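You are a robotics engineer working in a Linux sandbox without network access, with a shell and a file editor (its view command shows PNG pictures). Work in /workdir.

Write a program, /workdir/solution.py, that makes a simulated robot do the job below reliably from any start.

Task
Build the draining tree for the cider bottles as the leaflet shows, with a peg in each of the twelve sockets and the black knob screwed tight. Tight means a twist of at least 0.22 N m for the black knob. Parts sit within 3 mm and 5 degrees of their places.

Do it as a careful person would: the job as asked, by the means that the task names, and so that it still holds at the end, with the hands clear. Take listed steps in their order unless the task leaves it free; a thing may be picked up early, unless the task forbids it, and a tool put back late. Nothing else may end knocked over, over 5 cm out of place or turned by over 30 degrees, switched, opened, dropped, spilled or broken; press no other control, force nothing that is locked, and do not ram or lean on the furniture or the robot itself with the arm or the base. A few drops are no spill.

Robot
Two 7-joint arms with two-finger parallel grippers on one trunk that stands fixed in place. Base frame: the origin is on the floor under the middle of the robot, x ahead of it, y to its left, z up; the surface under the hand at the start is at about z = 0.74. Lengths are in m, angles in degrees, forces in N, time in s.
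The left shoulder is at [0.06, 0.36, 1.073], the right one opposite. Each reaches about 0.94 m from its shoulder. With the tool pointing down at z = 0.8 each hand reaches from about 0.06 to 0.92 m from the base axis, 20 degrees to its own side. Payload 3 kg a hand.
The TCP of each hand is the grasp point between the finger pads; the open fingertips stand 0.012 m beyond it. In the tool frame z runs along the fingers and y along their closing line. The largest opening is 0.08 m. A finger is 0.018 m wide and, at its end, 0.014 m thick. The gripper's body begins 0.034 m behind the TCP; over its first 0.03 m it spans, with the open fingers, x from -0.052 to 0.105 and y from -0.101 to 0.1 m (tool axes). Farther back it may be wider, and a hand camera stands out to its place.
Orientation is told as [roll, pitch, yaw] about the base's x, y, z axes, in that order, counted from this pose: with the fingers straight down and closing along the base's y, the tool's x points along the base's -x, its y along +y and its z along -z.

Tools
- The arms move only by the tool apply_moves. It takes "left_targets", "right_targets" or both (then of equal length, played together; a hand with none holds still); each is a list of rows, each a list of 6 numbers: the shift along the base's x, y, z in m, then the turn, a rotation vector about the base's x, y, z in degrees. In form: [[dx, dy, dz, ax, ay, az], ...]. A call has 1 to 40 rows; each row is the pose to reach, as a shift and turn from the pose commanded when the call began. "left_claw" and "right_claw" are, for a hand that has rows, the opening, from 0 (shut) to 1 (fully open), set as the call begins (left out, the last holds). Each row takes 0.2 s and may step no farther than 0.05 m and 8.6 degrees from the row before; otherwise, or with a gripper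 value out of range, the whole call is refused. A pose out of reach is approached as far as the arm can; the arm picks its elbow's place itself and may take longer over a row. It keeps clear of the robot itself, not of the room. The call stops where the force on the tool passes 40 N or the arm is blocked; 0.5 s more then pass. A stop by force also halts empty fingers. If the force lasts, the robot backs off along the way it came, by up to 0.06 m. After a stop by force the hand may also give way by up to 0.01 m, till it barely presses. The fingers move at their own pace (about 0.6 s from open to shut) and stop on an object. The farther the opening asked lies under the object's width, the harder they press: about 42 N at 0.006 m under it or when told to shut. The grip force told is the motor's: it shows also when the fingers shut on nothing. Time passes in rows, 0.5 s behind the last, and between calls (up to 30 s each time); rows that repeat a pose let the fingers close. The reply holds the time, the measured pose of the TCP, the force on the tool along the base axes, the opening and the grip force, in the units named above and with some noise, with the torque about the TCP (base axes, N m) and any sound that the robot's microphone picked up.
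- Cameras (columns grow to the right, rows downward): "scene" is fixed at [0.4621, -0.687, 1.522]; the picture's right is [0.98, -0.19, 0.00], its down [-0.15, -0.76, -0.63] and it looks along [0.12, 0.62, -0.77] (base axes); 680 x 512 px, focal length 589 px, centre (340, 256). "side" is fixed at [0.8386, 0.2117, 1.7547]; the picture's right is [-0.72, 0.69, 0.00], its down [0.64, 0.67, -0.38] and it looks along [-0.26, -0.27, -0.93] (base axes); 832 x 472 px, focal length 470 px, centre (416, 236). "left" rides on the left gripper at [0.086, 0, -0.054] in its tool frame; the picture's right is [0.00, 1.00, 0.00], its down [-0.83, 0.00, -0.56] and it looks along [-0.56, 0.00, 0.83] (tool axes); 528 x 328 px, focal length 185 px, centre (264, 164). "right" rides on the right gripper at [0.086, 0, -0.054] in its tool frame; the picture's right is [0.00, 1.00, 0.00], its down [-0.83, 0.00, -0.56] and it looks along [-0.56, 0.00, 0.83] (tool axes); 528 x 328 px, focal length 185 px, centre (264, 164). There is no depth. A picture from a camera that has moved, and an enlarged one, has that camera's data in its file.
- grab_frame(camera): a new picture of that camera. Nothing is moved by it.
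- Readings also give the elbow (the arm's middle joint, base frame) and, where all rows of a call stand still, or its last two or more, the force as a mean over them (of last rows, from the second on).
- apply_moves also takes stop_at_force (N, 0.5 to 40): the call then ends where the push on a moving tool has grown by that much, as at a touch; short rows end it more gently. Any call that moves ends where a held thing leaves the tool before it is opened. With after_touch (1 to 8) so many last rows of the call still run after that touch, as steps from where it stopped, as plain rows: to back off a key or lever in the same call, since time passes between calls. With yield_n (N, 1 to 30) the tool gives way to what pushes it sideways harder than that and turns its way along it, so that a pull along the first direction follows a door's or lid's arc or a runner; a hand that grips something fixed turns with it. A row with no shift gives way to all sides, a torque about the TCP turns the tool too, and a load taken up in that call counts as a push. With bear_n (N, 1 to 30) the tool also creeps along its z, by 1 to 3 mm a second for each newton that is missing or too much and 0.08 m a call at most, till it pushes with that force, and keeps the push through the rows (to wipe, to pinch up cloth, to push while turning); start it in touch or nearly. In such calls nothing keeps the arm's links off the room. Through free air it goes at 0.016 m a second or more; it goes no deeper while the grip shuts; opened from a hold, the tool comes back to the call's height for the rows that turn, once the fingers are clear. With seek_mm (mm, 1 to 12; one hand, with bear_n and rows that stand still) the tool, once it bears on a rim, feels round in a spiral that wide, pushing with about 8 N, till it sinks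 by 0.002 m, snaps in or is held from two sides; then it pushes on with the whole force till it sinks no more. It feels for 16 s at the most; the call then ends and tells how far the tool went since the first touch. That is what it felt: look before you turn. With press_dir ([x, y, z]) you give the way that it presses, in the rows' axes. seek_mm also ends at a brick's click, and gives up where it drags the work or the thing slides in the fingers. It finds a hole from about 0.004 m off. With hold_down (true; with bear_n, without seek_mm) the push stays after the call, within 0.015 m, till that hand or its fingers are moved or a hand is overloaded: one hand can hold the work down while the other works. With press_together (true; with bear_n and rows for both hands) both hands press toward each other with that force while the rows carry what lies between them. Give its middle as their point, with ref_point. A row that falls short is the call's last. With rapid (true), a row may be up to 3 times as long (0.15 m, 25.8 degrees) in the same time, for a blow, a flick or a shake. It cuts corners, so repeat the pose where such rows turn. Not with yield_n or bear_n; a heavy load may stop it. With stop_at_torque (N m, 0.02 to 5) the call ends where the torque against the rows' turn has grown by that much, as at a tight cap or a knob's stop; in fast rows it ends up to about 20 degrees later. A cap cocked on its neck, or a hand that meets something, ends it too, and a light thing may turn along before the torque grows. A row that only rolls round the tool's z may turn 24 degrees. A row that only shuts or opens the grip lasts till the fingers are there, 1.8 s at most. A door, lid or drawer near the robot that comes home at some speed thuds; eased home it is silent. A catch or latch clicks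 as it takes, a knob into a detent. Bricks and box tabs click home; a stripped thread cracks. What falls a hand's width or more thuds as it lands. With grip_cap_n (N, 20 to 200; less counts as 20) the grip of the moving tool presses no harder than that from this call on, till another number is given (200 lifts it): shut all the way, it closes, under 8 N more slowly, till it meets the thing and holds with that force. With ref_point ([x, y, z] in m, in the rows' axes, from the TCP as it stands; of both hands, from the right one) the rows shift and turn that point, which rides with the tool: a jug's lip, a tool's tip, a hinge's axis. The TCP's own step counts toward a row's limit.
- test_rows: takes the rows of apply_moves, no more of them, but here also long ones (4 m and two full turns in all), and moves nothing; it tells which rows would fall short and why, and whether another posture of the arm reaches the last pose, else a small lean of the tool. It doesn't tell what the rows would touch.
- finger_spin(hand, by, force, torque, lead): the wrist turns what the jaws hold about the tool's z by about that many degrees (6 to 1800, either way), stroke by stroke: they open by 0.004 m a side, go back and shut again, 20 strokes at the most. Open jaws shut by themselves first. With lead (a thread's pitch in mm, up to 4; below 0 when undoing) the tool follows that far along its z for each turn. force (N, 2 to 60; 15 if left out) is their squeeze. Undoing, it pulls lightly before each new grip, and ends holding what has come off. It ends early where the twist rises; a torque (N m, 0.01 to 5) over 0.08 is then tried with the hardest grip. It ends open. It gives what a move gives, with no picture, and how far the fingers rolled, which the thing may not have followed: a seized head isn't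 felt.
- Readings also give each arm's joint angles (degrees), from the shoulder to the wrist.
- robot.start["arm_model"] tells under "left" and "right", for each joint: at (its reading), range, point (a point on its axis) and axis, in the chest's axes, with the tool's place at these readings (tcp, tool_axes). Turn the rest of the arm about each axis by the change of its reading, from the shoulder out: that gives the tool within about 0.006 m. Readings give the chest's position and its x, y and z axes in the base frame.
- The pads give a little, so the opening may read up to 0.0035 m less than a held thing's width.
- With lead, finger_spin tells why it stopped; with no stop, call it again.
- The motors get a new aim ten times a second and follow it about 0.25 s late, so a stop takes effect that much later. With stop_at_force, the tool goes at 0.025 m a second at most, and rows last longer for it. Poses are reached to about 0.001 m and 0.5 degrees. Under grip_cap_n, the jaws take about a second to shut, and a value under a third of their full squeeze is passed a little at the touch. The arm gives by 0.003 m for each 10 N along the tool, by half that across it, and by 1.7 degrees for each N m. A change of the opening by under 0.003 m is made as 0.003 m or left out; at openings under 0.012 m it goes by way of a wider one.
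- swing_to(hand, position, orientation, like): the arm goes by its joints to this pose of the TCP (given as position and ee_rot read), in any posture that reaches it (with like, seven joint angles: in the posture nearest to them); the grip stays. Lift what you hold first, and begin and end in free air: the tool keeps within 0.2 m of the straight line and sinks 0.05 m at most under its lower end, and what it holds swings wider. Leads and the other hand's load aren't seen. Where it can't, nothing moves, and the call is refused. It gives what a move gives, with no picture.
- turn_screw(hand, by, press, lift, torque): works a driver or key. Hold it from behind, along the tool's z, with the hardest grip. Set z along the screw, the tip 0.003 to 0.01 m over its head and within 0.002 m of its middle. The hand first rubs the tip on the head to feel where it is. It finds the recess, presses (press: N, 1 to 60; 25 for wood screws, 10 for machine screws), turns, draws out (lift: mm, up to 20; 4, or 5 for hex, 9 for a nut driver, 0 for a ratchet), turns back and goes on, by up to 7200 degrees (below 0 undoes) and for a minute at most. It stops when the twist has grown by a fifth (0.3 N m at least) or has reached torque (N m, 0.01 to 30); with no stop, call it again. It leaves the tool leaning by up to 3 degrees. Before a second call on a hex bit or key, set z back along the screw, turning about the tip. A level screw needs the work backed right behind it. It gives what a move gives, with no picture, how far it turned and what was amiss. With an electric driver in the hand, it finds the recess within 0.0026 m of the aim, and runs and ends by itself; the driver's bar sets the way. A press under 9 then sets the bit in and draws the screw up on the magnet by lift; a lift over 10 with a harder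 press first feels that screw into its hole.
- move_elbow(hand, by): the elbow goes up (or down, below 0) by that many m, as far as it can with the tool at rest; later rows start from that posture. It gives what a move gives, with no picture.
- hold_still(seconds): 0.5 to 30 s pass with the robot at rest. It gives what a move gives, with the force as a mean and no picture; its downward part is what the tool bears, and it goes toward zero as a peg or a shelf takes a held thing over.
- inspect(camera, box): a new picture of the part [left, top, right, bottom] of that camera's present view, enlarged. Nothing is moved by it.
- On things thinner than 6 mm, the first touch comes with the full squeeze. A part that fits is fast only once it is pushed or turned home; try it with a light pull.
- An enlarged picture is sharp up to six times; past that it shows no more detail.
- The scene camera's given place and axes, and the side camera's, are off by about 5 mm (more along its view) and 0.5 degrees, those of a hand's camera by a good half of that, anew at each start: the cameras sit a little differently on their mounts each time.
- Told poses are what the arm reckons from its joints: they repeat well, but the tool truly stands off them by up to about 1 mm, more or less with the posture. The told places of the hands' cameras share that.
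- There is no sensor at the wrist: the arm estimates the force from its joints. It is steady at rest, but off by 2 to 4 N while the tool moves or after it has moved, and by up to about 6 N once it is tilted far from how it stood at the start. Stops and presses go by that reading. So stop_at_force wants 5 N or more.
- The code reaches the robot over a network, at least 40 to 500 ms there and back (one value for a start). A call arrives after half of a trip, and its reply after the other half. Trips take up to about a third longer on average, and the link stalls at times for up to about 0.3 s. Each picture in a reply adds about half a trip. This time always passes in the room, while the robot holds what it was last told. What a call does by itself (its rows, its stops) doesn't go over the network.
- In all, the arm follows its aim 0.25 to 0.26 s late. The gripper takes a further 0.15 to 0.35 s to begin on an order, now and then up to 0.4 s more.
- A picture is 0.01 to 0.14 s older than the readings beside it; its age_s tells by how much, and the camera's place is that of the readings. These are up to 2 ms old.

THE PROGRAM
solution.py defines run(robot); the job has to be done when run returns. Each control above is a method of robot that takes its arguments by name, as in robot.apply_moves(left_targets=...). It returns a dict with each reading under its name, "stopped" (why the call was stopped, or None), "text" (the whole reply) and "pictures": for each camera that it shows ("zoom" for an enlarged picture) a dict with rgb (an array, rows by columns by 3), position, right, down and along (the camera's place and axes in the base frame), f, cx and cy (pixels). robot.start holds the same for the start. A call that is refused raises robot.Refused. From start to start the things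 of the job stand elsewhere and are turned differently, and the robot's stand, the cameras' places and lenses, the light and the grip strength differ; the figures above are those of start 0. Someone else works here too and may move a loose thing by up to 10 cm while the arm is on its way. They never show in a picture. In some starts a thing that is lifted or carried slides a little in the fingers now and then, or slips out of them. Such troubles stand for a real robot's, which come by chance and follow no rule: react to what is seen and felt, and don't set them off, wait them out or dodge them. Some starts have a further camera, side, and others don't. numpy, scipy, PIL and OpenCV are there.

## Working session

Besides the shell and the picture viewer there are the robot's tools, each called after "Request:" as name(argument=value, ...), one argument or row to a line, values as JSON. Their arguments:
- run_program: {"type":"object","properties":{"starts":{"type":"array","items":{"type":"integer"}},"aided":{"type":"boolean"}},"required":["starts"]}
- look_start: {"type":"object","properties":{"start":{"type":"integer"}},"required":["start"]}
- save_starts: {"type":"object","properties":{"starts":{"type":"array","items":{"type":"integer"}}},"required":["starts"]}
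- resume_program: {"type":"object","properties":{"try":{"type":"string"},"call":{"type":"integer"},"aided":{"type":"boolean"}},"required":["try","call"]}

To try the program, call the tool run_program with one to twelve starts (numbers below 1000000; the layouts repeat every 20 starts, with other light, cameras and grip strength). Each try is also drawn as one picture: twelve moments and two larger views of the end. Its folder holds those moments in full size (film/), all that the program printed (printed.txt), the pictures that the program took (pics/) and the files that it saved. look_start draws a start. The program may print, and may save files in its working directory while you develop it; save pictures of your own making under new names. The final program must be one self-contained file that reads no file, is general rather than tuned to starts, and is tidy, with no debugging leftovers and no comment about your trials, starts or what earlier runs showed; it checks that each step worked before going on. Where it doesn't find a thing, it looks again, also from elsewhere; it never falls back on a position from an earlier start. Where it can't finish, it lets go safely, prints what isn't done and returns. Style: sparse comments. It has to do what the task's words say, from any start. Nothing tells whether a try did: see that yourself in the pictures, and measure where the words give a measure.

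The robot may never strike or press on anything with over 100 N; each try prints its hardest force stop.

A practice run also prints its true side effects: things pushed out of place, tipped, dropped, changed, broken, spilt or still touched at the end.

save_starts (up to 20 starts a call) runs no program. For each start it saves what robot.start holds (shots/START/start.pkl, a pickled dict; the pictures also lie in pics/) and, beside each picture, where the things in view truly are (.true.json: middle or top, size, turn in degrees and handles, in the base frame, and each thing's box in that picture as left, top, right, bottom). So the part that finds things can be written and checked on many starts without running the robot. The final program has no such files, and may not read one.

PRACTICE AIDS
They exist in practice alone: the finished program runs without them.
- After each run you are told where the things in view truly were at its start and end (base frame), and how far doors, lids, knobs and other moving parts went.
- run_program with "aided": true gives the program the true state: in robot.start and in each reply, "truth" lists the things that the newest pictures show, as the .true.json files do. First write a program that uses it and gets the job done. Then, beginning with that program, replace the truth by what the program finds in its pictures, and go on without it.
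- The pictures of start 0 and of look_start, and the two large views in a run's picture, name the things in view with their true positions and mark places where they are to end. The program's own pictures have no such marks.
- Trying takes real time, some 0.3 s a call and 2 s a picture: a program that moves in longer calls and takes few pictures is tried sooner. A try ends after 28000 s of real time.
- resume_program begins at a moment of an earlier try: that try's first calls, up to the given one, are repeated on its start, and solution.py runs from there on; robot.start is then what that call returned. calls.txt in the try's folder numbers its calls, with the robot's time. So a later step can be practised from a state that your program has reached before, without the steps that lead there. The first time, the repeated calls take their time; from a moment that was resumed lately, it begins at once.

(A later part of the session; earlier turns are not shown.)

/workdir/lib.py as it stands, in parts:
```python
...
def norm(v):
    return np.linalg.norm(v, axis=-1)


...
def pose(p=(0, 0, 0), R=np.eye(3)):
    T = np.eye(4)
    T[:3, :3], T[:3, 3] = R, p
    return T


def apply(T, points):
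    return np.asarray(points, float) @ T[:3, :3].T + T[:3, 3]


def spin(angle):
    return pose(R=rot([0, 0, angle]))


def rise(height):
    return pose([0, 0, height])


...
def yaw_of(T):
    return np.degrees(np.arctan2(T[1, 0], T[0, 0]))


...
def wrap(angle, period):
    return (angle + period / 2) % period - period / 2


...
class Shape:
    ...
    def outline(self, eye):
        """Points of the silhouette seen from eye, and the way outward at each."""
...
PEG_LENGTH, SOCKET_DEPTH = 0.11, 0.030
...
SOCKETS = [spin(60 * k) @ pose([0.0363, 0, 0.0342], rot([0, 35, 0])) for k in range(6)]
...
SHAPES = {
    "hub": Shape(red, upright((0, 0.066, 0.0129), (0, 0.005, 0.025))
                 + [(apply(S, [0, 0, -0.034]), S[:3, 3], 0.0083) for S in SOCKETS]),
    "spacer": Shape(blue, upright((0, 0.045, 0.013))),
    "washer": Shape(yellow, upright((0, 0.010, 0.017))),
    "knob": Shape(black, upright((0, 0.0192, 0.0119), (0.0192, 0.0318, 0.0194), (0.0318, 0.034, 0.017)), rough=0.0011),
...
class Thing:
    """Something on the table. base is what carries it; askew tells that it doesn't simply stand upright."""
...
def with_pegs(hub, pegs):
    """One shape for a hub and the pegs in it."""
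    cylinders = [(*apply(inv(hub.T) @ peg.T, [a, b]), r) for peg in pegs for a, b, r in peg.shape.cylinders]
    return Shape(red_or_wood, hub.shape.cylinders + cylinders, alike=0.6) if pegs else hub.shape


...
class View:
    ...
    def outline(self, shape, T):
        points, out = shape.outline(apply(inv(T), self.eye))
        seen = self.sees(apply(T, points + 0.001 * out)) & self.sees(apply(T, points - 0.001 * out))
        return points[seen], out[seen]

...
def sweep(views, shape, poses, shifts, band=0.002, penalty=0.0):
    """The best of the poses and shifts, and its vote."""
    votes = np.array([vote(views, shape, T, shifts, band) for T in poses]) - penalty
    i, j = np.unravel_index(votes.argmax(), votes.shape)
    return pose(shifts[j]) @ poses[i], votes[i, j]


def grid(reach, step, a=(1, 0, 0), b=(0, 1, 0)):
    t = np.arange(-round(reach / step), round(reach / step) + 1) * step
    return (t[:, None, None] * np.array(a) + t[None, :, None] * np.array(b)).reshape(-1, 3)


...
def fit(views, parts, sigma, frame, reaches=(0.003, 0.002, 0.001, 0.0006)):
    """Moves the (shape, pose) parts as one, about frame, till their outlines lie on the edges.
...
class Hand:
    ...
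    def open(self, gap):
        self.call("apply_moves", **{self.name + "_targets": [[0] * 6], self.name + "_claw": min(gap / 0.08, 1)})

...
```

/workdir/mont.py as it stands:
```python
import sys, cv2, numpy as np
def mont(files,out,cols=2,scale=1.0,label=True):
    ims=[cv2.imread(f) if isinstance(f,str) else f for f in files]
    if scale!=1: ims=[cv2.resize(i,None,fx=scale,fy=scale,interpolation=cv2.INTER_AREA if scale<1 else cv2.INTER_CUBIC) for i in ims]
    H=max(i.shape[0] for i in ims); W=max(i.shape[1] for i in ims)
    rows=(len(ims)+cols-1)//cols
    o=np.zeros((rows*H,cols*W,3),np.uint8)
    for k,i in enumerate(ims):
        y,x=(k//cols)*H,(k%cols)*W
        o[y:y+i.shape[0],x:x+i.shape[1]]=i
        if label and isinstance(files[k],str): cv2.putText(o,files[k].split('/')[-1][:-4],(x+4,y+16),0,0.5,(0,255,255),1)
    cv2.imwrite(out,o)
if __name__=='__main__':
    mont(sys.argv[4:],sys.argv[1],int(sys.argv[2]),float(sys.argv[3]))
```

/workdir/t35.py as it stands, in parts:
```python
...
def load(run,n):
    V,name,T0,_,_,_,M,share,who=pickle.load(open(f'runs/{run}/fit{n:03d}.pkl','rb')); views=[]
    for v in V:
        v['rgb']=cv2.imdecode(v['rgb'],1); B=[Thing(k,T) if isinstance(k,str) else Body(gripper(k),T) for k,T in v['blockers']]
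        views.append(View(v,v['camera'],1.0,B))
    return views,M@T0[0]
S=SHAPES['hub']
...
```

View /workdir/v/b.png

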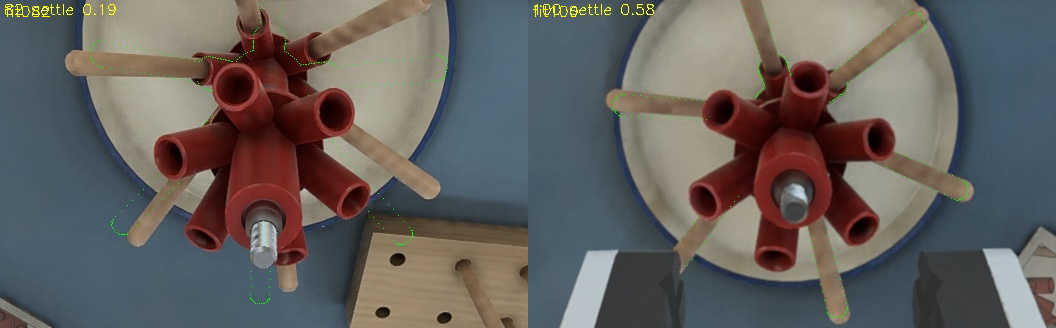

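```bash
cd /workdir && export OMP_NUM_THREADS=1 OPENBLAS_NUM_THREADS=1 && cat > t38.py <<'E'
import sys,re,glob,pickle,time
from lib import *
from t35 import load
rng=np.random.default_rng(0)
def settle(views,shape,T0,wide):
    yaws=np.arange(-30,30,2) if wide else np.arange(-12,13,2)
    shifts=grid(0.008,0.0015)
    T,_=sweep(views,shape,[T0@spin(a) for a in yaws],shifts,penalty=5*norm(shifts)+(0.002*np.abs(yaws)[:,None] if wide else 0))
    M,share=fit(views,[(shape,T)],[0.003,0.003,1e-6,0.2,0.2,5],T)
    return M@T,share
rows=[]
for d in sorted(glob.glob(sys.argv[1])):
    try: L=open(d+'/log.txt').read()
    except: continue
    for m in re.finditer(r'fit#(\d+) settle (hub\+?) share ([\d.]+).* at\[ *[\d.]+ +[-\d.]+ +([\d.]+) *\] L\d+(.*)',L):
        n=int(m[1])
        V,T=load(d[5:],n)
        if m[2]=='hub+':
            sh=with_pegs(Thing('hub',T),[Thing('peg',T@S@rise(-SOCKET_DEPTH)) for S in SOCKETS])
        else: sh=SHAPES['hub']
        vis=max(len(v.outline(sh,T)[0])/len(sh.outline(apply(inv(T),v.eye))[0]) for v in V)
        if m[2]=='hub' and vis>0.6 and rng.random()>0.25: 
            rows.append((m[2],vis,float(m[3]),0,0,0,0,d[5:],n,0)); continue
        t=time.process_time()
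        a=rng.uniform(-3,3); T1,s1=settle(V,sh,pose([*rng.uniform(-.002,.002,2),0])@T@spin(a),True); t=time.process_time()-t
        a=rng.choice([-1,1])*rng.uniform(14,28); T2,s2=settle(V,sh,pose([*rng.uniform(-.002,.002,2),0])@T@spin(a),True)
        e=lambda U:abs(wrap(yaw_of(inv(T)@U),60))
        rows.append((m[2],vis,float(m[3]),e(T1),s1,e(T2),s2,d[5:],n,t))
for k in ('hub','hub+'):
    R=sorted([r for r in rows if r[0]==k],key=lambda r:r[1])
    print(k,len(R),'tested',sum(r[9]>0 for r in R),'vis',np.array2string(np.quantile([r[1] for r in R],[0,.02,.1,.25,.5,.75,1]),precision=2),'cpu',np.mean([r[9] for r in R if r[9]]))
    for r in R:
        if r[3]>1.5 or r[5]>1.5: print(f'   vis {r[1]:.2f} share {r[2]:.2f} near {r[3]:.1f} {r[4]:.2f} far {r[5]:.1f} {r[6]:.2f} {r[7]} {r[8]}')
E
python3 t38.py 'runs/041_*' > m0.out & python3 t38.py 'runs/039_*' > m1.out; wait; cat m0.out m1.out
```

```text
hub 326 tested 108 vis [0.03 0.44 0.59 0.67 0.82 0.96 1.  ] cpu 0.3140447046111102
   vis 0.03 share 0.00 near 2.4 0.30 far 6.6 0.34 041_start19 29
   vis 0.33 share 0.88 near 0.0 0.87 far 11.8 0.51 041_start3 122
   vis 0.40 share 0.64 near 0.2 0.65 far 20.8 0.64 041_start0 46
   vis 0.57 share 0.13 near 11.2 0.83 far 11.2 0.83 041_start19 39
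   vis 0.57 share 0.26 near 10.8 0.84 far 10.9 0.83 041_start19 41
   vis 0.58 share 0.77 near 0.1 0.76 far 9.7 0.46 041_start17 100
   vis 0.58 share 0.00 near 11.0 0.00 far 21.6 0.00 041_start8 36
   vis 0.62 share 0.26 near 12.9 0.90 far 12.9 0.90 041_start8 22
   vis 0.67 share 0.19 near 9.4 0.23 far 17.3 0.26 041_start19 25
   vis 0.71 share 0.19 near 5.7 0.25 far 6.7 0.17 041_start8 33
   vis 0.76 share 0.24 near 14.0 0.19 far 15.4 0.13 041_start8 34
   vis 0.78 share 0.21 near 3.5 0.24 far 8.9 0.28 041_start8 27
   vis 0.79 share 0.17 near 0.2 0.18 far 29.5 0.25 041_start8 24
   vis 0.84 share 0.77 near 0.0 0.76 far 1.9 0.75 041_start19 118
   vis 0.85 share 0.18 near 1.2 0.20 far 20.6 0.17 041_start19 40
   vis 0.88 share 0.23 near 12.8 0.26 far 15.6 0.25 041_start19 37
hub+ 28 tested 28 vis [0.   0.   0.02 0.08 0.47 0.54 0.73] cpu 0.4692860668214287
   vis 0.00 share 0.00 near 1.6 0.00 far 15.6 0.00 041_start13 69
   vis 0.00 share 0.00 near 1.7 0.00 far 27.9 0.00 041_start3 71
   vis 0.02 share 0.13 near 4.7 0.27 far 3.5 0.37 041_start3 81
   vis 0.02 share 0.17 near 1.8 0.37 far 9.4 0.37 041_start13 79
   vis 0.04 share 0.47 near 0.3 0.57 far 3.9 0.66 041_start13 74
   vis 0.06 share 0.50 near 0.1 0.39 far 12.7 0.00 041_start3 76
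   vis 0.08 share 0.40 near 5.4 0.43 far 7.4 0.50 041_start5 64
hub 215 tested 78 vis [0.09 0.46 0.56 0.65 0.84 0.96 1.  ] cpu 0.3317820497051278
   vis 0.25 share 0.86 near 14.6 0.52 far 14.7 0.53 039_start11 20
   vis 0.58 share 0.79 near 0.0 0.79 far 10.3 0.47 039_start4 134
   vis 0.94 share 0.88 near 0.1 0.87 far 8.9 0.70 039_start2 49
   vis 0.96 share 0.89 near 0.2 0.90 far 8.7 0.67 039_start2 51
hub+ 17 tested 17 vis [0.   0.   0.04 0.13 0.47 0.55 0.65] cpu 0.5051469399411763
   vis 0.00 share 0.00 near 2.4 0.00 far 17.7 0.00 039_start2 84
   vis 0.01 share 0.00 near 5.5 0.30 far 1.6 0.57 039_start1 72
   vis 0.06 share 0.41 near 1.7 0.60 far 1.7 0.64 039_start11 84
   vis 0.19 share 0.45 near 1.7 0.46 far 0.3 0.41 039_start9 70
   vis 0.57 share 0.19 near 11.8 0.63 far 11.8 0.63 039_start14 82
```

```bash
cd /workdir && grep -hE "fit#(1[0-9]|2[0-9]|3[0-9]|4[0-2]) |thread|DROP|TROUBLE|recover|\] plan" runs/041_start19/log.txt | head -52 | cut -c1-150; echo; grep -hE "fit#(2[0-9]|3[0-9]) |DROP|TROUBLE|recover" runs/041_start8/log.txt | head -30 | cut -c1-150
```

```text
[10|20]   fit#10 settle knob share 0.90 d[ 0.1  0.3 -0. ] r[ 0. -0. -0.] at[ 590.1 -217.6  740. ] L0
[35|25]   fit#11 measure_rod rod share 0.95 d[-3.8  0.2  0.5] r[ 0.1 -0.   0. ] at[473.6  97.8 740.5] L0 truth[0.6 0.6 0.5]
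[35|25] plan hub to dish left cost 5.34 tilt 55 lean 55 h 58 w 26 at[640.1 324.6 740. ] q[ -15.   35.    4.  101.   46.   80. -140.] cpu 3.2
[51|32]   fit#12 settle hub share 0.74 d[-0.2 -0.8  0. ] r[0.  0.  1.3] at[635.6 322.3 740. ] L0 truth[-0.4 -1.7 -0. ] dyaw -0.9
[60|38]   fit#13 measure_hold hub share 0.91 d[0.5 1.3 0.4] r[-0.1  0.2  0.1] at[475.   98.  997.5] L0 truth[-1.  -1.   0.5] dyaw -0.9
[60|38]   fit#14 measure_rod rod share 0.96 d[-0.4  0.1  0.7] r[ 0.   0.1 -0. ] at[473.1  97.5 740.7] L0 truth[0.3 0.4 0.7]
[62|40] DROP hub over the dish at [ 534.8   28.4 1054.3]
[67|42] advance: TROUBLE the hub has slipped out of the fingers
[73|46]   fit#15 measure_rod rod share 0.92 d[ 0.  -0.2  0.5] r[-0. -0. -0.] at[473.5  97.1 740.5] L0 truth[0.4 0.2 0.5]
[78|52]   fit#16 settle block share 0.78 d[-1.9 -0.8 -0. ] r[-0.  -0.1  0.1] at[ 357.5 -170.2  740. ] L0
[78|52]   fit#17 settle block share 0.89 d[1.  1.8 0. ] r[ 0.  -0.   0.1] at[436.6 369.7 740. ] L0
[78|52]   fit#18 panorama hub share 0.70 d[-0. -0.  0.] r[ 0.  0. -0.] at[ 579.5 -119.5  740. ] L0 truth[3.5 1.5 0. ] dyaw 3.0
[92|56]   fit#19 examine hub share 0.92 d[2.8 2.4 0.4] r[-0.3 -0.8 -2.4] at[ 576.3 -122.3  740.4] L1 truth[-0.2 -1.3  0.4] dyaw 0.6
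[123|62]   fit#20 settle hub share 0.28 d[ 0.1 -0.9 -0. ] r[ 0.   0.  -0.3] at[553.   55.7 740. ] L0
[123|63]   fit#21 settle hub share 0.14 d[0.1 0.9 0. ] r[-0.  0.  0.] at[ 560.5 -113.7  740. ] L0 truth[-15.5   7.3   0. ] dyaw -29.0
[123|64]   fit#22 settle hub share 0.23 d[-0.9 -0.6 -0. ] r[-0.  -0.  -0.8] at[ 587.4 -135.5  740. ] L0 truth[ 11.4 -14.5  -0. ] dyaw -29.8
[128|67]   fit#23 settle hub share 0.25 d[ 0.5 -1.2 -0. ] r[-0.   0.   0.6] at[ 583.4 -108.6  740. ] L0 truth[ 7.4 12.4 -0. ] dyaw 23.6
[128|68]   fit#24 settle hub share 0.24 d[-0.6  0.1  0. ] r[ 0.  -0.   1.2] at[561.2  52.  740. ] L0
[128|69]   fit#25 settle hub share 0.19 d[-1.7  0.7 -0. ] r[-0.  -0.  -0.5] at[ 562.5 -113.2  740. ] L0 truth[-13.5   7.8  -0. ] dyaw -25.5
[136|73]   fit#26 settle hub share 0.32 d[ 0.4  0.1 -0. ] r[ 0.  -0.   1.9] at[551.2  40.3 740. ] L0
[136|74]   fit#27 settle hub share 0.78 d[-1.1 -0.  -0. ] r[-0.  -0.1  4.9] at[ 580.4 -121.2  740. ] L0 truth[ 4.4 -0.2 -0. ] dyaw -0.1
[146|79]   fit#28 settle knob share 0.87 d[ 0.2  0.1 -0. ] r[-0.  0.  0.] at[ 590.2 -218.4  740. ] L0
[146|79] recover hub found L0 at[ 575.8 -122.3  773. ] truth[-0.2 -1.3  0. ] dyaw 0.6 cpu 30.4
[146|79] plan hub to dish right cost 5.50 tilt 55 lean 55 h 58 w 26 at[ 580.4 -121.2  740. ] q[  19.   16.    5.  132.  135.   27. -154.] cpu 2.4
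[158|85]   fit#29 settle hub share 0.00 d[1.3 0.1 0. ] r[-0.  0. -2.] at[ 577.1 -120.7  740. ] L0 truth[ 1.1  0.3 -0. ] dyaw -0.0
[166|90]   fit#30 settle hub share 0.19 d[-0.4 -0.8 -0. ] r[-0.  -0.  -0.8] at[566.8  48.1 740. ] L0
[166|91]   fit#31 settle hub share 0.25 d[ 0.3 -1.2 -0. ] r[-0.   0.   0.4] at[ 584.1 -108.8  740. ] L0 truth[ 8.1 12.2 -0. ] dyaw 21.4
[166|92]   fit#32 settle hub share 0.22 d[-0.6 -0.4 -0. ] r[ 0.  -0.   1.3] at[ 565.7 -113.   740. ] L0 truth[-10.3   8.   -0. ] dyaw -21.7
[174|96]   fit#33 settle hub share 0.25 d[ 0.5 -0.4 -0. ] r[-0.   0.   0.2] at[549.3  40.1 740. ] L0
[174|97]   fit#34 settle hub share 0.23 d[ 0.2 -0.4  0. ] r[-0.  -0.  -1.5] at[ 579.3 -102.6  740. ] L0 truth[ 3.3 18.4 -0. ] dyaw 21.5
[182|101]   fit#35 settle hub share 0.17 d[-1.2 -0.9 -0. ] r[-0.  -0.  -0.2] at[ 560.7 -110.4  740. ] L0 truth[-15.3  10.6  -0. ] dyaw 26.8
[182|102]   fit#36 settle hub share 0.17 d[-0.4  0.2 -0. ] r[0.  0.  0.2] at[ 561.1 -111.1  740. ] L0 truth[-14.9   9.9  -0. ] dyaw 29.2
[182|103]   fit#37 settle hub share 0.23 d[1.8 1.3 0. ] r[-0.  -0.   1.2] at[566.7  57.7 740. ] L0
[190|107]   fit#38 settle hub share 0.23 d[ 0.9 -0.4  0. ] r[-0.  0.  0.] at[564.2  40.7 740. ] L0
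[190|108]   fit#39 settle hub share 0.13 d[-1.2  1.  -0. ] r[-0.  -0.   0.1] at[ 584.  -119.4  740. ] L0 truth[ 8.   1.6 -0. ] dyaw 11.1
[198|112]   fit#40 settle hub share 0.18 d[0.6 0.5 0. ] r[0.  0.  0.9] at[560.5  51.2 740. ] L0
[198|113]   fit#41 settle hub share 0.26 d[ 0.9 -0.3 -0. ] r[ 0.   0.  -1.4] at[ 567.4 -121.7  740. ] L0 truth[-8.6 -0.7 -0. ] dyaw -10.4
[207|117]   fit#42 settle hub share 0.78 d[-0.3 -1.  -0. ] r[-0.  -0.  -0.8] at[ 579.5 -120.1  740. ] L0 truth[ 3.5  0.9 -0. ] dyaw 0.2
[207|117] plan hub to dish right cost 5.93 tilt 55 lean 55 h 58 w 26 at[ 575.8 -122.3  740. ] q[  12.   16.    7.  133.  111.   35. -145.] cpu 3.4
[260|143] thread hub 31.1 truth[-0.2  0.7  0. ] dyaw 0.1 cpu 52.9
[260|143] plan peg to hub right cost 0.28 tilt 0 lean 0 h 88 w 10 at[448.8 317.5 744. ] q[  56.   57.    7.   58.   -7.   66. -164.] cpu 0.7
[286|160] plan peg to hub left cost 0.78 tilt 0 lean 0 h 88 w 10 at[468. 411. 744.] q[ -7.  -3.  -0. 154.  -0.  29. -50.] cpu 1.9
[319|178] plan peg to hub left cost 0.32 tilt 0 lean 0 h 88 w 10 at[ 399.4 -136.7  744. ] q[ 49.  23.   7. 116.  -4.  41.   3.] cpu 0.9
[345|195] plan peg to hub left cost 0.51 tilt 0 lean 0 h 88 w 10 at[ 354.3 -226.   744. ] q[ 57.  31.   7. 103.  -5.  47.  12.] cpu 0.9
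[374|214] plan peg to hub left cost 0.96 tilt 0 lean 0 h 88 w 10 at[ 374.5 -182.1  744. ] q[ 54.  27.   6. 110.  -4.  44.  38.] cpu 1.9
[402|231] plan peg to hub right cost 1.73 tilt 15 lean 15 h 88 w 10 at[400.4 327.8 744. ] q[ 56.  46.   8.  80.   7.  44. -50.] cpu 2.6
[436|250] plan spacer to dish left cost 3.53 tilt 0 lean 0 h 39 w 26 at[671.  485.7 740. ] q[-11.  26.  -0. 111.   0.  43.  18.] cpu 1.3
[473|270] thread spacer 32.5 truth[ 2.3 -1.1 -0. ] dyaw 0.5 cpu 2.5
[473|270] plan hub to dish left cost 2.46 tilt 0 lean 0 h 56 w 26 at[ 579.5 -120.1  740. ] q[44. 39. -1. 88.  1. 53. 29.] cpu 1.7
[508|289] recover hub found L0 at[536.7  59.6 785.4] truth[ 0.7 -0.4  4.4] dyaw 1.3 cpu 51.4
[508|289] plan ASKEW hub to dish left cost 6.44 tilt 45 lean 45 h 58 w 26 at[536.7  59.6 752.4] q[ 37.  62.  -1.  51.  -6. 112.  -9.] cpu 2.9
[602|322] plan ASKEW hub to dish left cost 5.52 tilt 45 lean 45 h 58 w 26 at[473.4  96.9 881. ] q[ 35.  20.   3.  94. -12. 110. -14.] cpu 6.1

[70|41] DROP hub over the dish at [ 627.3   35.9 1054.8]
[75|43] advance: TROUBLE the hub has slipped out of the fingers
[127|62]   fit#20 settle hub share 0.31 d[ 1.2 -1.2 -0. ] r[-0.  0. -0.] at[ 672.5 -149.3  740. ] L0 truth[10.5 12.7 -0. ] dyaw 27.0
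[127|63]   fit#21 settle hub share 0.18 d[ 0.5 -0.3  0. ] r[0.  0.  0.2] at[ 649.8 -171.7  740. ] L0 truth[-12.2  -9.7  -0. ] dyaw 29.2
[127|64]   fit#22 settle hub share 0.26 d[ 0.2 -0.4 -0. ] r[-0.   0.   0.8] at[ 655. -164.  740.] L0 truth[-7. -2. -0.] dyaw -12.2
[137|68]   fit#23 settle hub share 0.27 d[-0.3  0.4 -0. ] r[ 0.  -0.   2.1] at[ 659.5 -142.2  740. ] L0 truth[-2.5 19.8 -0. ] dyaw -22.9
[137|69]   fit#24 settle hub share 0.17 d[-0.7  0.2  0. ] r[-0.   0.   0.4] at[624.8  57.3 740. ] L0
[137|70]   fit#25 settle hub share 0.08 d[ 1.3 -0.1 -0. ] r[-0.  -0.  -1.3] at[ 682.6 -178.2  740. ] L0
[146|74]   fit#26 settle hub share 0.26 d[1.9 0.6 0. ] r[0.  0.  0.8] at[ 651.3 -152.   740. ] L0 truth[-10.7  10.   -0. ] dyaw 25.8
[146|75]   fit#27 settle hub share 0.21 d[0.8 0.9 0. ] r[ 0.   0.  -0.5] at[657.5  60.4 740. ] L0
[154|79]   fit#28 settle hub share 0.10 d[-1.  -0.9  0. ] r[ 0.  -0.   0.6] at[ 652.6 -163.1  740. ] L0 truth[-9.4 -1.1 -0. ] dyaw 27.6
[154|80]   fit#29 settle hub share 0.14 d[ 0.1 -1.4  0. ] r[ 0.  0. -1.] at[ 670.2 -151.5  740. ] L0 truth[ 8.2 10.5  0. ] dyaw -30.0
[164|84]   fit#30 settle hub share 0.27 d[ 0.4 -0.1  0. ] r[0.  0.  1.2] at[ 658.9 -180.   740. ] L0 truth[ -3.1 -18.   -0. ] dyaw 28.2
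[174|88]   fit#31 settle hub share 0.11 d[ 0.4  0.2 -0. ] r[0.  0.  2.2] at[ 652.3 -142.1  740. ] L0
[174|89]   fit#32 settle hub share 0.00 d[ 0.5 -1.4  0. ] r[ 0.   0.  -0.3] at[ 683.  -193.9  740. ] L0
[174|90]   fit#33 settle hub share 0.19 d[ 0.7 -1.8  0. ] r[0.  0.  0.7] at[ 653.6 -143.2  740. ] L0
[191|97]   fit#34 settle hub share 0.24 d[ 0.4  0.4 -0. ] r[-0.  -0.  -1.8] at[630.2  52.8 740. ] L0
[191|98]   fit#35 settle hub share 0.25 d[ 0.6 -0.5 -0. ] r[ 0.  0. -0.] at[ 657.8 -144.9  740. ] L0 truth[-4.2 17.1 -0. ] dyaw -17.0
[191|99]   fit#36 settle hub share 0.00 d[0. 0. 0.] r[0. 0. 0.] at[ 695.5 -181.5  740. ] L0
[191|99] recover hub found L0 at[ 663.7 -161.5  773. ] truth[1.7 0.5 0. ] dyaw 0.4 cpu 32.6
[200|106]   fit#37 settle block share 0.88 d[ 0.5 -1.2 -0. ] r[ 0.  -0.   0.2] at[ 511.8 -142.6  740. ] L0
[200|106]   fit#38 panorama hub share 0.55 d[ 0. -0. -0.] r[ 0. -0.  0.] at[620.1  46.4 770.7] L66 truth[-1.   2.5 -0.9] dyaw 24.8
[221|112]   fit#39 examine hub share 0.93 d[ 4.8  4.6 -1.3] r[ 4.9 -8.8  4. ] at[624.3  48.4 768.5] L62 truth[-0.3  0.7 -0.8] dyaw -21.0
[221|112] recover hub found L62 at[605.7  70.7 785.5] truth[-0.3  0.7  0.5] dyaw -21.0 cpu 34.5
```

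```bash
cd /workdir && export OMP_NUM_THREADS=1 OPENBLAS_NUM_THREADS=1 && cat > t39.py <<'E'
import sys,re,glob,pickle,time
from lib import *
from t35 import load
def settle(views,shape,T0,pen,step=2):
    yaws=np.arange(-30,30,step)
    shifts=grid(0.008,0.0015)
    T,_=sweep(views,shape,[T0@spin(a) for a in yaws],shifts,penalty=5*norm(shifts)+pen*np.abs(yaws)[:,None])
    M,share=fit(views,[(shape,T)],[0.003,0.003,1e-6,0.2,0.2,5],T)
    return M@T,share
rng=np.random.default_rng(1)
PEN=(0,0.0007,0.002); bad={p:[[],[]] for p in PEN}; cnt=0
for d in sorted(sum((glob.glob(g) for g in sys.argv[1:]),[])):
    try: L=open(d+'/log.txt').read()
    except: continue
    for m in re.finditer(r'fit#(\d+) settle (hub) share ([\d.]+).* at\[ *[\d.]+ +[-\d.]+ +([\d.]+) *\] L\d+(.*)',L):
        n=int(m[1])
        if float(m[3])<0.5 or float(m[4])<765 or rng.random()>0.6: continue
        V,T=load(d[5:],n); sh=SHAPES['hub']
        vis=max(len(v.outline(sh,T)[0])/len(sh.outline(apply(inv(T),v.eye))[0]) for v in V)
        cnt+=1
        starts=[pose([*rng.uniform(-.002,.002,2),0])@T@spin(a) for a in (rng.uniform(-3,3),rng.choice([-1,1])*rng.uniform(14,28))]
        for p in PEN:
            for k,S in enumerate(starts):
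                U,s=settle(V,sh,S,p); e=abs(wrap(yaw_of(inv(T)@U),60))
                if e>2: bad[p][k].append(f'{d[5:]}#{n} v{vis:.2f} e{e:.0f} s{s:.2f}')
print(cnt)
for p in PEN:
    for k in (0,1): print(p,'near far'.split()[k],len(bad[p][k]),bad[p][k][:8])
E
python3 t39.py 'runs/041_*' > m0.out & python3 t39.py 'runs/039_*' 'runs/037_start8[0-3]' > m1.out; wait; cat m0.out m1.out
```

```text
139
0 near 1 ['041_start0#64 v0.84 e12 s0.88']
0 far 1 ['041_start3#122 v0.33 e11 s0.48']
0.0007 near 1 ['041_start0#64 v0.84 e12 s0.88']
0.0007 far 1 ['041_start3#122 v0.33 e11 s0.48']
0.002 near 1 ['041_start0#64 v0.84 e12 s0.88']
0.002 far 1 ['041_start3#122 v0.33 e11 s0.48']
158
0 near 1 ['037_start83#90 v0.87 e12 s0.70']
0 far 2 ['037_start83#90 v0.87 e7 s0.70', '039_start11#27 v0.18 e3 s0.68']
0.0007 near 1 ['037_start83#90 v0.87 e12 s0.70']
0.0007 far 2 ['037_start83#90 v0.87 e7 s0.70', '039_start11#27 v0.18 e3 s0.68']
0.002 near 0 []
0.002 far 5 ['037_start80#49 v0.84 e14 s0.64', '037_start81#45 v0.66 e11 s0.50', '037_start83#90 v0.87 e7 s0.70', '037_start83#92 v0.87 e8 s0.68', '039_start11#27 v0.18 e3 s0.68']
```

```bash
cd /workdir && export OMP_NUM_THREADS=1 OPENBLAS_NUM_THREADS=1 && grep -hE "fit#(6[2-9]|70) " runs/041_start0/log.txt | cut -c1-160; grep -hE "fit#(8[6-9]|9[0-3]) " runs/037_start83/log.txt | cut -c1-160;  python3 mont.py v/b.png 2 1.0 runs/041_start0/fit064.jpg runs/037_start83/fit090.jpg
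```

```text
[360|206]   fit#62 settle block share 0.69 d[-0.6 -0.8  0. ] r[-0.2  0.1 -0.2] at[604.9 236.  740. ] L0
[372|212]   fit#63 measure_hold peg share 0.88 d[-0.2  0.1  0. ] r[-0.1  0.2 -0. ] at[557.5   4.2 825. ] L35 truth[ 1.6 -1.8  1.2]
[372|212]   fit#64 settle hub share 0.56 d[0.6 0.2 0. ] r[-0.   0.   1.2] at[604.5 -21.7 770. ] L0 truth[ 2.5 -2.7  0. ] dyaw 11.1
[372|212]   fit#65 check_approach hub+ share 0.29 d[ 1.4  0.2 -0. ] r[ 0. -0.  0.] at[568.5 -11.6 803.4] L35
[392|228]   fit#66 measure_hold peg share 0.92 d[-0.4 -0.1  0. ] r[-0.1  0.2  0. ] at[582.1 245.2 794.7] L0 truth[ 1.5 -0.  -0.3]
[392|228]   fit#67 settle block share 0.92 d[ 0.1 -0.1  0. ] r[-0.  -0.1  0. ] at[604.9 236.  740. ] L0
[392|228]   fit#68 check_approach hub+ share 1.00 d[ 0.2  0.1 -0. ] r[0. 0. 0.] at[582.6 245.  770. ] L0
[401|234]   fit#69 settle block share 0.85 d[-0.1  0.1  0. ] r[ 0.  -0.1  0. ] at[604.8 236.  740. ] L0
[401|234]   fit#70 seated peg share 0.95 d[-0.1 -0.1  0. ] r[-0.2 -0.1 -0. ] at[582.5 244.6 744. ] L0 truth[ 1.5 -0.4  0. ]
[735|290]   fit#86 settle hub share 0.78 d[ 0.1  0.9 -0. ] r[-0.   0.  -1.1] at[561.1 130.  881. ] L0
[735|290]   fit#87 seated peg share 0.66 d[0.4 0.2 0. ] r[-0.6  0.9 -0. ] at[572.6 114.4 890.4] L36
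[746|296]   fit#88 settle block share 0.88 d[0.9 0.5 0. ] r[-0.1 -0.   0.3] at[338.6 356.3 740. ] L0
[758|302]   fit#89 measure_hold peg share 0.83 d[-0.6 -0.1  0. ] r[-0.   0.3 -0. ] at[581.8 177.6 934.6] L35
[758|302]   fit#90 settle hub share 0.84 d[-0.6  0.4 -0. ] r[-0.   0.  -8.6] at[560.5 129.5 881. ] L0
[758|302]   fit#91 check_approach hub+ share 1.00 d[-0.2  0.8  0. ] r[-0.  0. -0.] at[574.9 162.7 915.3] L35
[770|308]   fit#92 settle hub share 0.82 d[-0.  -0.3 -0. ] r[-0.   0.   0.3] at[560.7 129.3 881. ] L0
[770|308]   fit#93 seated peg share 0.91 d[ 0.2  0.2 -0.1] r[-0.1  1.8  0. ] at[568.6 146.9 890.5] L37
```

View /workdir/v/b.png

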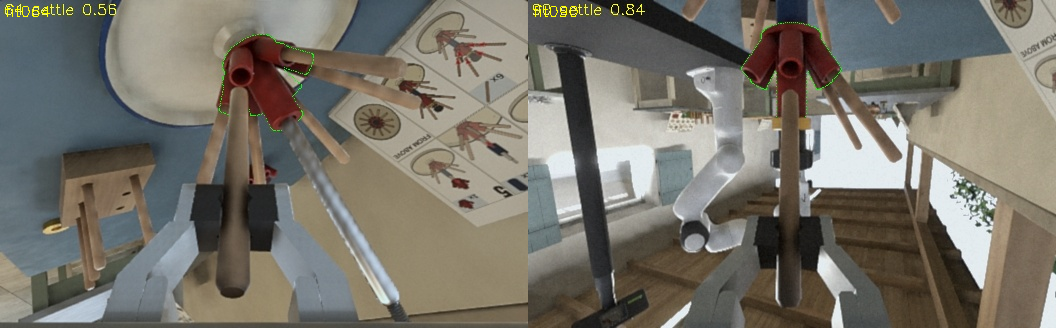

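```bash
cd /workdir && grep -n "GRASPS = " -A9 src/l_plan.py; grep -n "Grasp = " -B3 src/l_plan.py; for f in runs/03[5-9]_*/log.txt runs/041_*/log.txt; do awk '/plan .*hub to dish/{t=$0; sub(/.*tilt /,"",t); sub(/ lean.*/,"",t); h=1} /plan (spacer|peg|washer)/{h=0} /settle hub\+/{if(h){print t, $6}}' $f; done | sort -n | awk '{a[$1]=a[$1]" "$2} END{for(k in a) print k":"a[k]}'; grep -hE "DROP|TROUBLE|recover|\] plan|settle hub " runs/041_start0/log.txt | sed -n 1,45p | cut -c1-150
```

```text
134:GRASPS = {
135-    "hub": Grasp(0.026, 0.056, (0, 15, -15, 30, 45, 55), (0.058,), (0.058, 0.008)),
136-    "spacer": Grasp(0.026, 0.039, (0, 15, -15, 30, -30, 45), (0.035, 0.025), (0.0225, 0.01, 0.035)),
137-    "washer": Grasp(0.034, 0.0, (0, 15, -15, 30), (0.005, 0.016), (0.005,)),
138-    "knob": Grasp(0.039, 0.022, (0, 15, -15, 30), (0.0255, 0.016), (0.022,)),
139-    "peg": Grasp(0.010, 0.088, (0, 15, 30, -15, 45, -30, 60), (0.088, 0.1, 0.072, 0.055), np.linspace(0.01, 0.1, 7)),
140-}
141-SIDEWAYS_TILTS = (60, -60, 45, -45, 75, -75, 90, -90, 105, -105, 120, -120, 135, -135)
142-PINCH_TILTS = (0, 15, -15, 25, -25, 35, -35, 45, -45, 50, 55)
143-CLEARANCE = 0.015
130-
131-# width between the pads; height of the grasp point on the standing part, and tilts of the tool to try;
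132-# heights at which a fallen part may be taken from the side, and heights at which it may just be pinched
133:Grasp = namedtuple("Grasp", "width height tilts sideways pinched")
0: 0.19 0.43 0.53 0.54 0.55 0.55 0.56 0.56 0.56 0.57 0.58 0.59 0.59 0.59 0.59 0.60 0.61 0.61 0.61 0.61 0.61 0.63 0.63 0.65 0.67 0.67 0.67 0.68 0.68 0.68 0.69 0.74
15: 0.30 0.41 0.48 0.51 0.55 0.58 0.59 0.61 0.61 0.63 0.66
45: 0.57 0.58 0.74
55: 0.13 0.17 0.47 0.50
60: 0.00 0.00 0.00 0.78
[10|16]   fit#6 settle hub share 0.87 d[ 0.6  0.2 -0. ] r[-0.1  0.1 -0.3] at[751.8 195.  740. ] L0 truth[ 1.8 -1.9 -0. ] dyaw -0.3
[10|17]   fit#7 settle hub share 0.88 d[-0.8  0.6 -0. ] r[ 0.1  0.  -0.1] at[ 781.  -366.8  740. ] L0 truth[-1.  -0.8 -0. ] dyaw -0.1
[32|25] plan hub to dish left cost 5.00 tilt 55 lean 55 h 58 w 26 at[751.8 195.  740. ] q[  -5.   53.    8.   72.   47.   79. -125.] cpu 3.1
[42|31]   fit#12 settle hub share 0.63 d[-0.9  0.1  0. ] r[-0.   0.1 -0.2] at[749.6 194.5 740. ] L0 truth[-0.4 -2.5 -0. ] dyaw -0.5
[56|39] advance: TROUBLE the hub has slipped out of the fingers
[81|55] recover hub found L0 at[609.1  24.  780.8] truth[ 0.1 -0.  -0.2] dyaw -0.4 cpu 29.9
[81|55] plan ASKEW hub to dish left cost 7.82 tilt 45 lean 45 h 58 w 26 at[609.1  24.  747.8] q[22. 52. -1. 68. 29. 96. 36.] cpu 5.1
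[142|75] plan peg to hub right cost 0.74 tilt 0 lean 0 h 88 w 10 at[ 513.9 -305.2  744. ] q[  6.   3.   1. 146.  -0.  31. -17.] cpu 1.5
[162|87]   fit#27 settle hub share 0.94 d[ 0.2 -0.8 -0. ] r[-0.   0.  -0.1] at[601.4 -19.9 770. ] L0 truth[-0.6  0.1 -0. ] dyaw 0.1
[172|93]   fit#29 settle hub share 0.90 d[ 1.   0.1 -0. ] r[-0.   0.1 -0.3] at[600.7 -19.4 770. ] L0 truth[-0.2 -0.3 -0. ] dyaw -0.2
[172|93] plan peg to hub left cost 0.77 tilt 0 lean 0 h 88 w 10 at[581.9 244.1 744. ] q[ 12.  14.   0. 130.  -0.  36.  21.] cpu 2.5
[194|106]   fit#33 settle hub share 0.96 d[ 0.7 -0.9 -0. ] r[ 0.   0.  -0.3] at[601.8 -19.7 770. ] L0 truth[ 0.8 -0.7 -0. ] dyaw -0.5
[204|112]   fit#35 settle hub share 0.88 d[-0.   0.1 -0. ] r[-0.   0.  -1.1] at[601.7 -19.7 770. ] L0 truth[ 0.7 -0.7 -0. ] dyaw 0.4
[204|112] plan peg to hub right cost 0.74 tilt 0 lean 0 h 88 w 10 at[ 519.2 -252.7  744. ] q[ 13.   5.   0. 143.  -0.  32. -41.] cpu 1.8
[224|124] bring: TROUBLE the peg has slipped out of the fingers
[241|135] recover peg found L90 at[ 581.3 -260.9  744.9] truth[ 0.3  0.1 -0.1] cpu 8.3
[241|135] plan ASKEW peg to hub right cost 7.28 tilt 60 lean 30 h 100 w 10 at[ 565.2 -313.5  745. ] q[ 22.  25.  -0. 111. -25.  66. -36.] cpu 1.6
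[275|152]   fit#46 settle hub share 0.64 d[-0.1  2.1 -0. ] r[ 0.   0.1 -0.3] at[600.8 -17.8 770. ] L0 truth[-1.1  1.2 -0. ] dyaw -10.9
[283|158]   fit#48 settle hub share 0.85 d[ 0.5  0.  -0. ] r[0.  0.  0.8] at[601.3 -19.  770. ] L0 truth[-0.7 -0.  -0. ] dyaw -0.1
[283|158] plan peg to hub right cost 0.42 tilt 0 lean 0 h 88 w 10 at[563.1 199.8 744. ] q[  44.   49.    6.   72.   -5.   60. -138.] cpu 1.4
[300|169]   fit#52 settle hub share 0.87 d[ 0.1 -0.1 -0. ] r[-0.  -0.1  0.2] at[601.4 -19.1 770. ] L0 truth[-0.7 -0.1 -0. ] dyaw 0.1
[310|175]   fit#54 settle hub share 0.83 d[-0.6 -1.  -0. ] r[-0.  -0.  -1.5] at[601.5 -20.2 770. ] L0 truth[-0.6 -0.2 -0. ] dyaw 0.6
[310|175] plan peg to hub right cost 0.94 tilt 0 lean 0 h 88 w 10 at[608.5 183.3 744. ] q[  41.   54.    5.   63.   -5.   64. -142.] cpu 2.6
[340|193]   fit#58 settle hub share 0.97 d[-0.4  0.9 -0. ] r[ 0.1 -0.1 -1.8] at[602.1 -19.7 770. ] L0 truth[ 0.1  0.2 -0. ] dyaw 0.8
[349|199]   fit#60 settle hub share 0.89 d[ 0.8  0.1 -0. ] r[ 0.1  0.  -0.8] at[602.7 -19.2 770. ] L0 truth[ 0.8 -0.2 -0. ] dyaw -0.0
[349|199] plan peg to hub left cost 1.11 tilt 0 lean 0 h 88 w 10 at[597.7 290.3 744. ] q[  7.  15.   0. 129.  -0.  36. -14.] cpu 1.8
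[372|212]   fit#64 settle hub share 0.56 d[0.6 0.2 0. ] r[-0.   0.   1.2] at[604.5 -21.7 770. ] L0 truth[ 2.5 -2.7  0. ] dyaw 11.1
[387|224] feed: TROUBLE the peg doesn't go in
[401|234] plan peg to hub left cost 0.56 tilt 0 lean 0 h 88 w 10 at[627.2 227.3 744. ] q[ 13.  20.  -0. 120.   0.  39.  22.] cpu 0.9
[418|245]   fit#73 settle hub share 0.88 d[ 0.3 -0.2 -0. ] r[ 0.  -0.  -0.7] at[603.4 -20.2 770. ] L0 truth[ 1.4 -0.2 -0. ] dyaw -0.5
[428|251]   fit#75 settle hub share 0.86 d[-0.4 -0.2 -0. ] r[ 0.1 -0.  -0.6] at[603.2 -20.6 770. ] L0 truth[ 1.2 -0.7 -0. ] dyaw -0.2
[436|256] plan spacer to dish left cost 3.63 tilt 15 lean 15 h 39 w 26 at[413.7 370.7 740. ] q[  -3.   -6.   -0.  154.    4.   46. -171.] cpu 1.6
[455|267] bring: TROUBLE the spacer has slipped out of the fingers
[476|283] recover spacer found L90 at[595.  382.9 753.1] truth[ 1.  -0.1  1.1] cpu 10.3
[476|283] plan ASKEW spacer to dish left cost 5.16 tilt 60 lean 30 h 35 w 26 at[599.8 361.  753. ] q[ -9.  15.  -1. 129.  46.  45.  56.] cpu 3.3
[532|306] plan hub to dish right cost 2.62 tilt 0 lean 0 h 56 w 26 at[ 781.  -366.8  740. ] q[-1. 42.  0. 83. -0. 55. 43.] cpu 1.5
[544|313]   fit#91 settle hub share 0.97 d[-0.1  0.1 -0. ] r[-0.   0.  -0.2] at[ 782.3 -366.7  740. ] L0 truth[ 0.3 -0.7 -0. ] dyaw -0.3
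[566|325] plan washer to dish right cost 2.12 tilt 0 lean 0 h 13 w 34 at[ 434.9 -371.6  740. ] q[ -1.  -9.  -0. 161.  -0.  28. -47.] cpu 0.8
[594|342] plan knob to dish right cost 0.07 tilt 0 lean 0 h 22 w 39 at[ 663.8 -397.6  740. ] q[ -4.  23.   1. 115.  -0.  41.  27.] cpu 0.3
[792|363] plan peg to hub right cost 1.20 tilt 30 lean 30 h 88 w 10 at[643.8 271.7 744. ] q[48. 59. -1. 63. -8. 28. 15.] cpu 2.8
[819|381]   fit#107 settle hub share 0.70 d[ 0.7 -0.6 -0. ] r[0.  0.  0.5] at[601.5 -19.3 881. ] L0 truth[-0.5  0.7 -0. ] dyaw -1.6
[819|381] plan peg to hub right cost 0.41 tilt 0 lean 0 h 88 w 10 at[ 524.2 -208.8  744. ] q[ 18.   8.  -0. 140.   0.  33.  -6.] cpu 1.0
[835|393]   fit#111 settle hub share 0.74 d[ 0.7  0.3 -0. ] r[-0.  -0.  -0.7] at[601.5 -20.  881. ] L0 truth[-0.5 -0.1 -0. ] dyaw -0.4
[845|399]   fit#113 settle hub share 0.81 d[-0.2 -0.2 -0. ] r[-0.  -0.   0.4] at[601.6 -20.3 881. ] L0 truth[-0.4 -0.3 -0. ] dyaw 0.1
[845|399] plan peg to hub left cost 1.11 tilt 0 lean 0 h 88 w 10 at[ 476.9 -200.4  744. ] q[54. 38. -0. 91.  0. 51. 77.] cpu 1.7
```

```bash
cd /workdir && export OMP_NUM_THREADS=1 OPENBLAS_NUM_THREADS=1 && cat > t40.py <<'E'
import sys,re,glob,pickle,time
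from lib import *
from t35 import load
shifts=grid(0.008,0.0015)
def att(views,shape,T0,yaws):
    T,_=sweep(views,shape,[T0@spin(a) for a in yaws],shifts,penalty=5*norm(shifts))
    M,share=fit(views,[(shape,T)],[0.003,0.003,1e-6,0.2,0.2,5],T)
    return share,M@T
def old(V,sh,T0): return att(V,sh,T0,range(-12,13,2))
def allfits(V,sh,T0): return [(a,*att(V,sh,T0,range(a-3,a+4,3))) for a in (0,-9,9,-18,18,-27,27)]
def choose(F,stop,h):
    best=(-1,0,None)
    for a,s,T in F:
        best=max(best,(s-h*(a!=0),s,T),key=lambda f:f[0])
        if s>stop: break
    return best[1:]
rng=np.random.default_rng(1); out=[]
for d in sorted(sum((glob.glob(g) for g in sys.argv[2:]),[])):
    try: L=open(d+'/log.txt').read()
    except: continue
    for m in re.finditer(r'fit#(\d+) settle (hub\+?) share ([\d.]+).* at\[ *[\d.]+ +[-\d.]+ +([\d.]+) *\] L\d+ truth\[ *([-\d.]+) +([-\d.]+).* dyaw ([-\d.]+)',L):
        n=int(m[1])
        if float(m[4])<765 and float(m[3])<0.45: continue
        if float(m[3])>0.85 and rng.random()>0.3: continue
        V,T=load(d[5:],n)
        Tt=pose([-float(m[5])/1000,-float(m[6])/1000,0])@T@spin(-float(m[7]))
        sh=with_pegs(Thing('hub',T),[Thing('peg',T@S@rise(-SOCKET_DEPTH)) for S in SOCKETS]) if m[2]=='hub+' else SHAPES['hub']
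        vis=max(len(v.outline(sh,Tt)[0])/len(sh.outline(apply(inv(Tt),v.eye))[0]) for v in V)
        if vis<0.2: continue
        for far,a in enumerate((rng.uniform(-2,2),rng.choice([-1,1])*rng.uniform(6,28))):
            S=pose([*rng.uniform(-.002,.002,2),0])@Tt@spin(a)
            out.append((f'{d[5:]}#{n}',m[2],far,vis,Tt,old(V,sh,S),allfits(V,sh,S)))
pickle.dump(out,open(sys.argv[1],'wb'))
E
time (python3 t40.py a.pkl 'runs/041_*' 'runs/036_start1*' & python3 t40.py b.pkl 'runs/039_*' 'runs/036_start[02-9]'; wait)
cat > t41.py <<'E'
import pickle
from lib import *
R=pickle.load(open('a.pkl','rb'))+pickle.load(open('b.pkl','rb'))
def choose(F,stop,h):
    best=(-1,0,None); n=0
    for a,s,T in F:
        best=max(best,(s-h*(a!=0),s,T),key=lambda f:f[0]); n+=1
        if s>stop: break
    return best[1],best[2],n
err=lambda Tt,T:abs(wrap(yaw_of(inv(Tt)@T),60))
for kind in ('hub','hub+'):
  for far in (0,1):
    Q=[r for r in R if r[1]==kind and r[2]==far]
    print(kind,'near far'.split()[far],len(Q),'old bad',sum(err(r[4],r[5][1])>2.5 for r in Q))
    for stop,h in ((2,0),(2,0.03),(2,0.06),(0.8,0.03),(0.75,0.03),(0.85,0.03)):
        C=[choose(r[6],stop,h) for r in Q]
        B=[f'{r[0]} v{r[3]:.2f} e{err(r[4],c[1]):.0f} s{c[0]:.2f}' for r,c in zip(Q,C) if err(r[4],c[1])>2.5]
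        print('   ',stop,h,'bad',len(B),f'fits {np.mean([c[2] for c in C]):.1f}',B[:5])
E
python3 t41.py
```

```text
hub near 482 old bad 6
    2 0 bad 3 fits 7.0 ['041_start0#46 v0.41 e11 s0.63', '039_start2#103 v0.54 e4 s0.66', '039_start9#101 v0.54 e3 s0.75']
    2 0.03 bad 1 fits 7.0 ['041_start0#46 v0.41 e11 s0.63']
    2 0.06 bad 1 fits 7.0 ['041_start0#46 v0.41 e4 s0.60']
    0.8 0.03 bad 1 fits 3.6 ['041_start0#46 v0.41 e11 s0.63']
    0.75 0.03 bad 1 fits 2.3 ['041_start0#46 v0.41 e11 s0.63']
    0.85 0.03 bad 1 fits 5.4 ['041_start0#46 v0.41 e11 s0.63']
hub far 482 old bad 188
    2 0 bad 1 fits 7.0 ['041_start0#46 v0.41 e9 s0.64']
    2 0.03 bad 1 fits 7.0 ['041_start0#46 v0.41 e9 s0.64']
    2 0.06 bad 1 fits 7.0 ['041_start0#46 v0.41 e11 s0.60']
    0.8 0.03 bad 2 fits 4.8 ['041_start0#46 v0.41 e9 s0.64', '041_start17#12 v1.00 e4 s0.82']
    0.75 0.03 bad 2 fits 3.9 ['041_start0#46 v0.41 e9 s0.64', '041_start17#12 v1.00 e4 s0.82']
    0.85 0.03 bad 1 fits 6.0 ['041_start0#46 v0.41 e9 s0.64']
hub+ near 45 old bad 0
    2 0 bad 1 fits 7.0 ['041_start10#72 v0.68 e3 s0.39']
    2 0.03 bad 0 fits 7.0 []
    2 0.06 bad 0 fits 7.0 []
    0.8 0.03 bad 0 fits 5.9 []
    0.75 0.03 bad 0 fits 5.1 []
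    0.85 0.03 bad 0 fits 6.7 []
hub+ far 45 old bad 26
    2 0 bad 1 fits 7.0 ['036_start8#63 v0.46 e3 s0.50']
    2 0.03 bad 1 fits 7.0 ['036_start8#63 v0.46 e3 s0.50']
    2 0.06 bad 1 fits 7.0 ['036_start8#63 v0.46 e3 s0.50']
    0.8 0.03 bad 1 fits 6.4 ['036_start8#63 v0.46 e3 s0.50']
    0.75 0.03 bad 1 fits 5.9 ['036_start8#63 v0.46 e3 s0.50']
    0.85 0.03 bad 1 fits 6.9 ['036_start8#63 v0.46 e3 s0.50']
real	6m44.162s
user	12m33.522s
sys	0m0.390s
```

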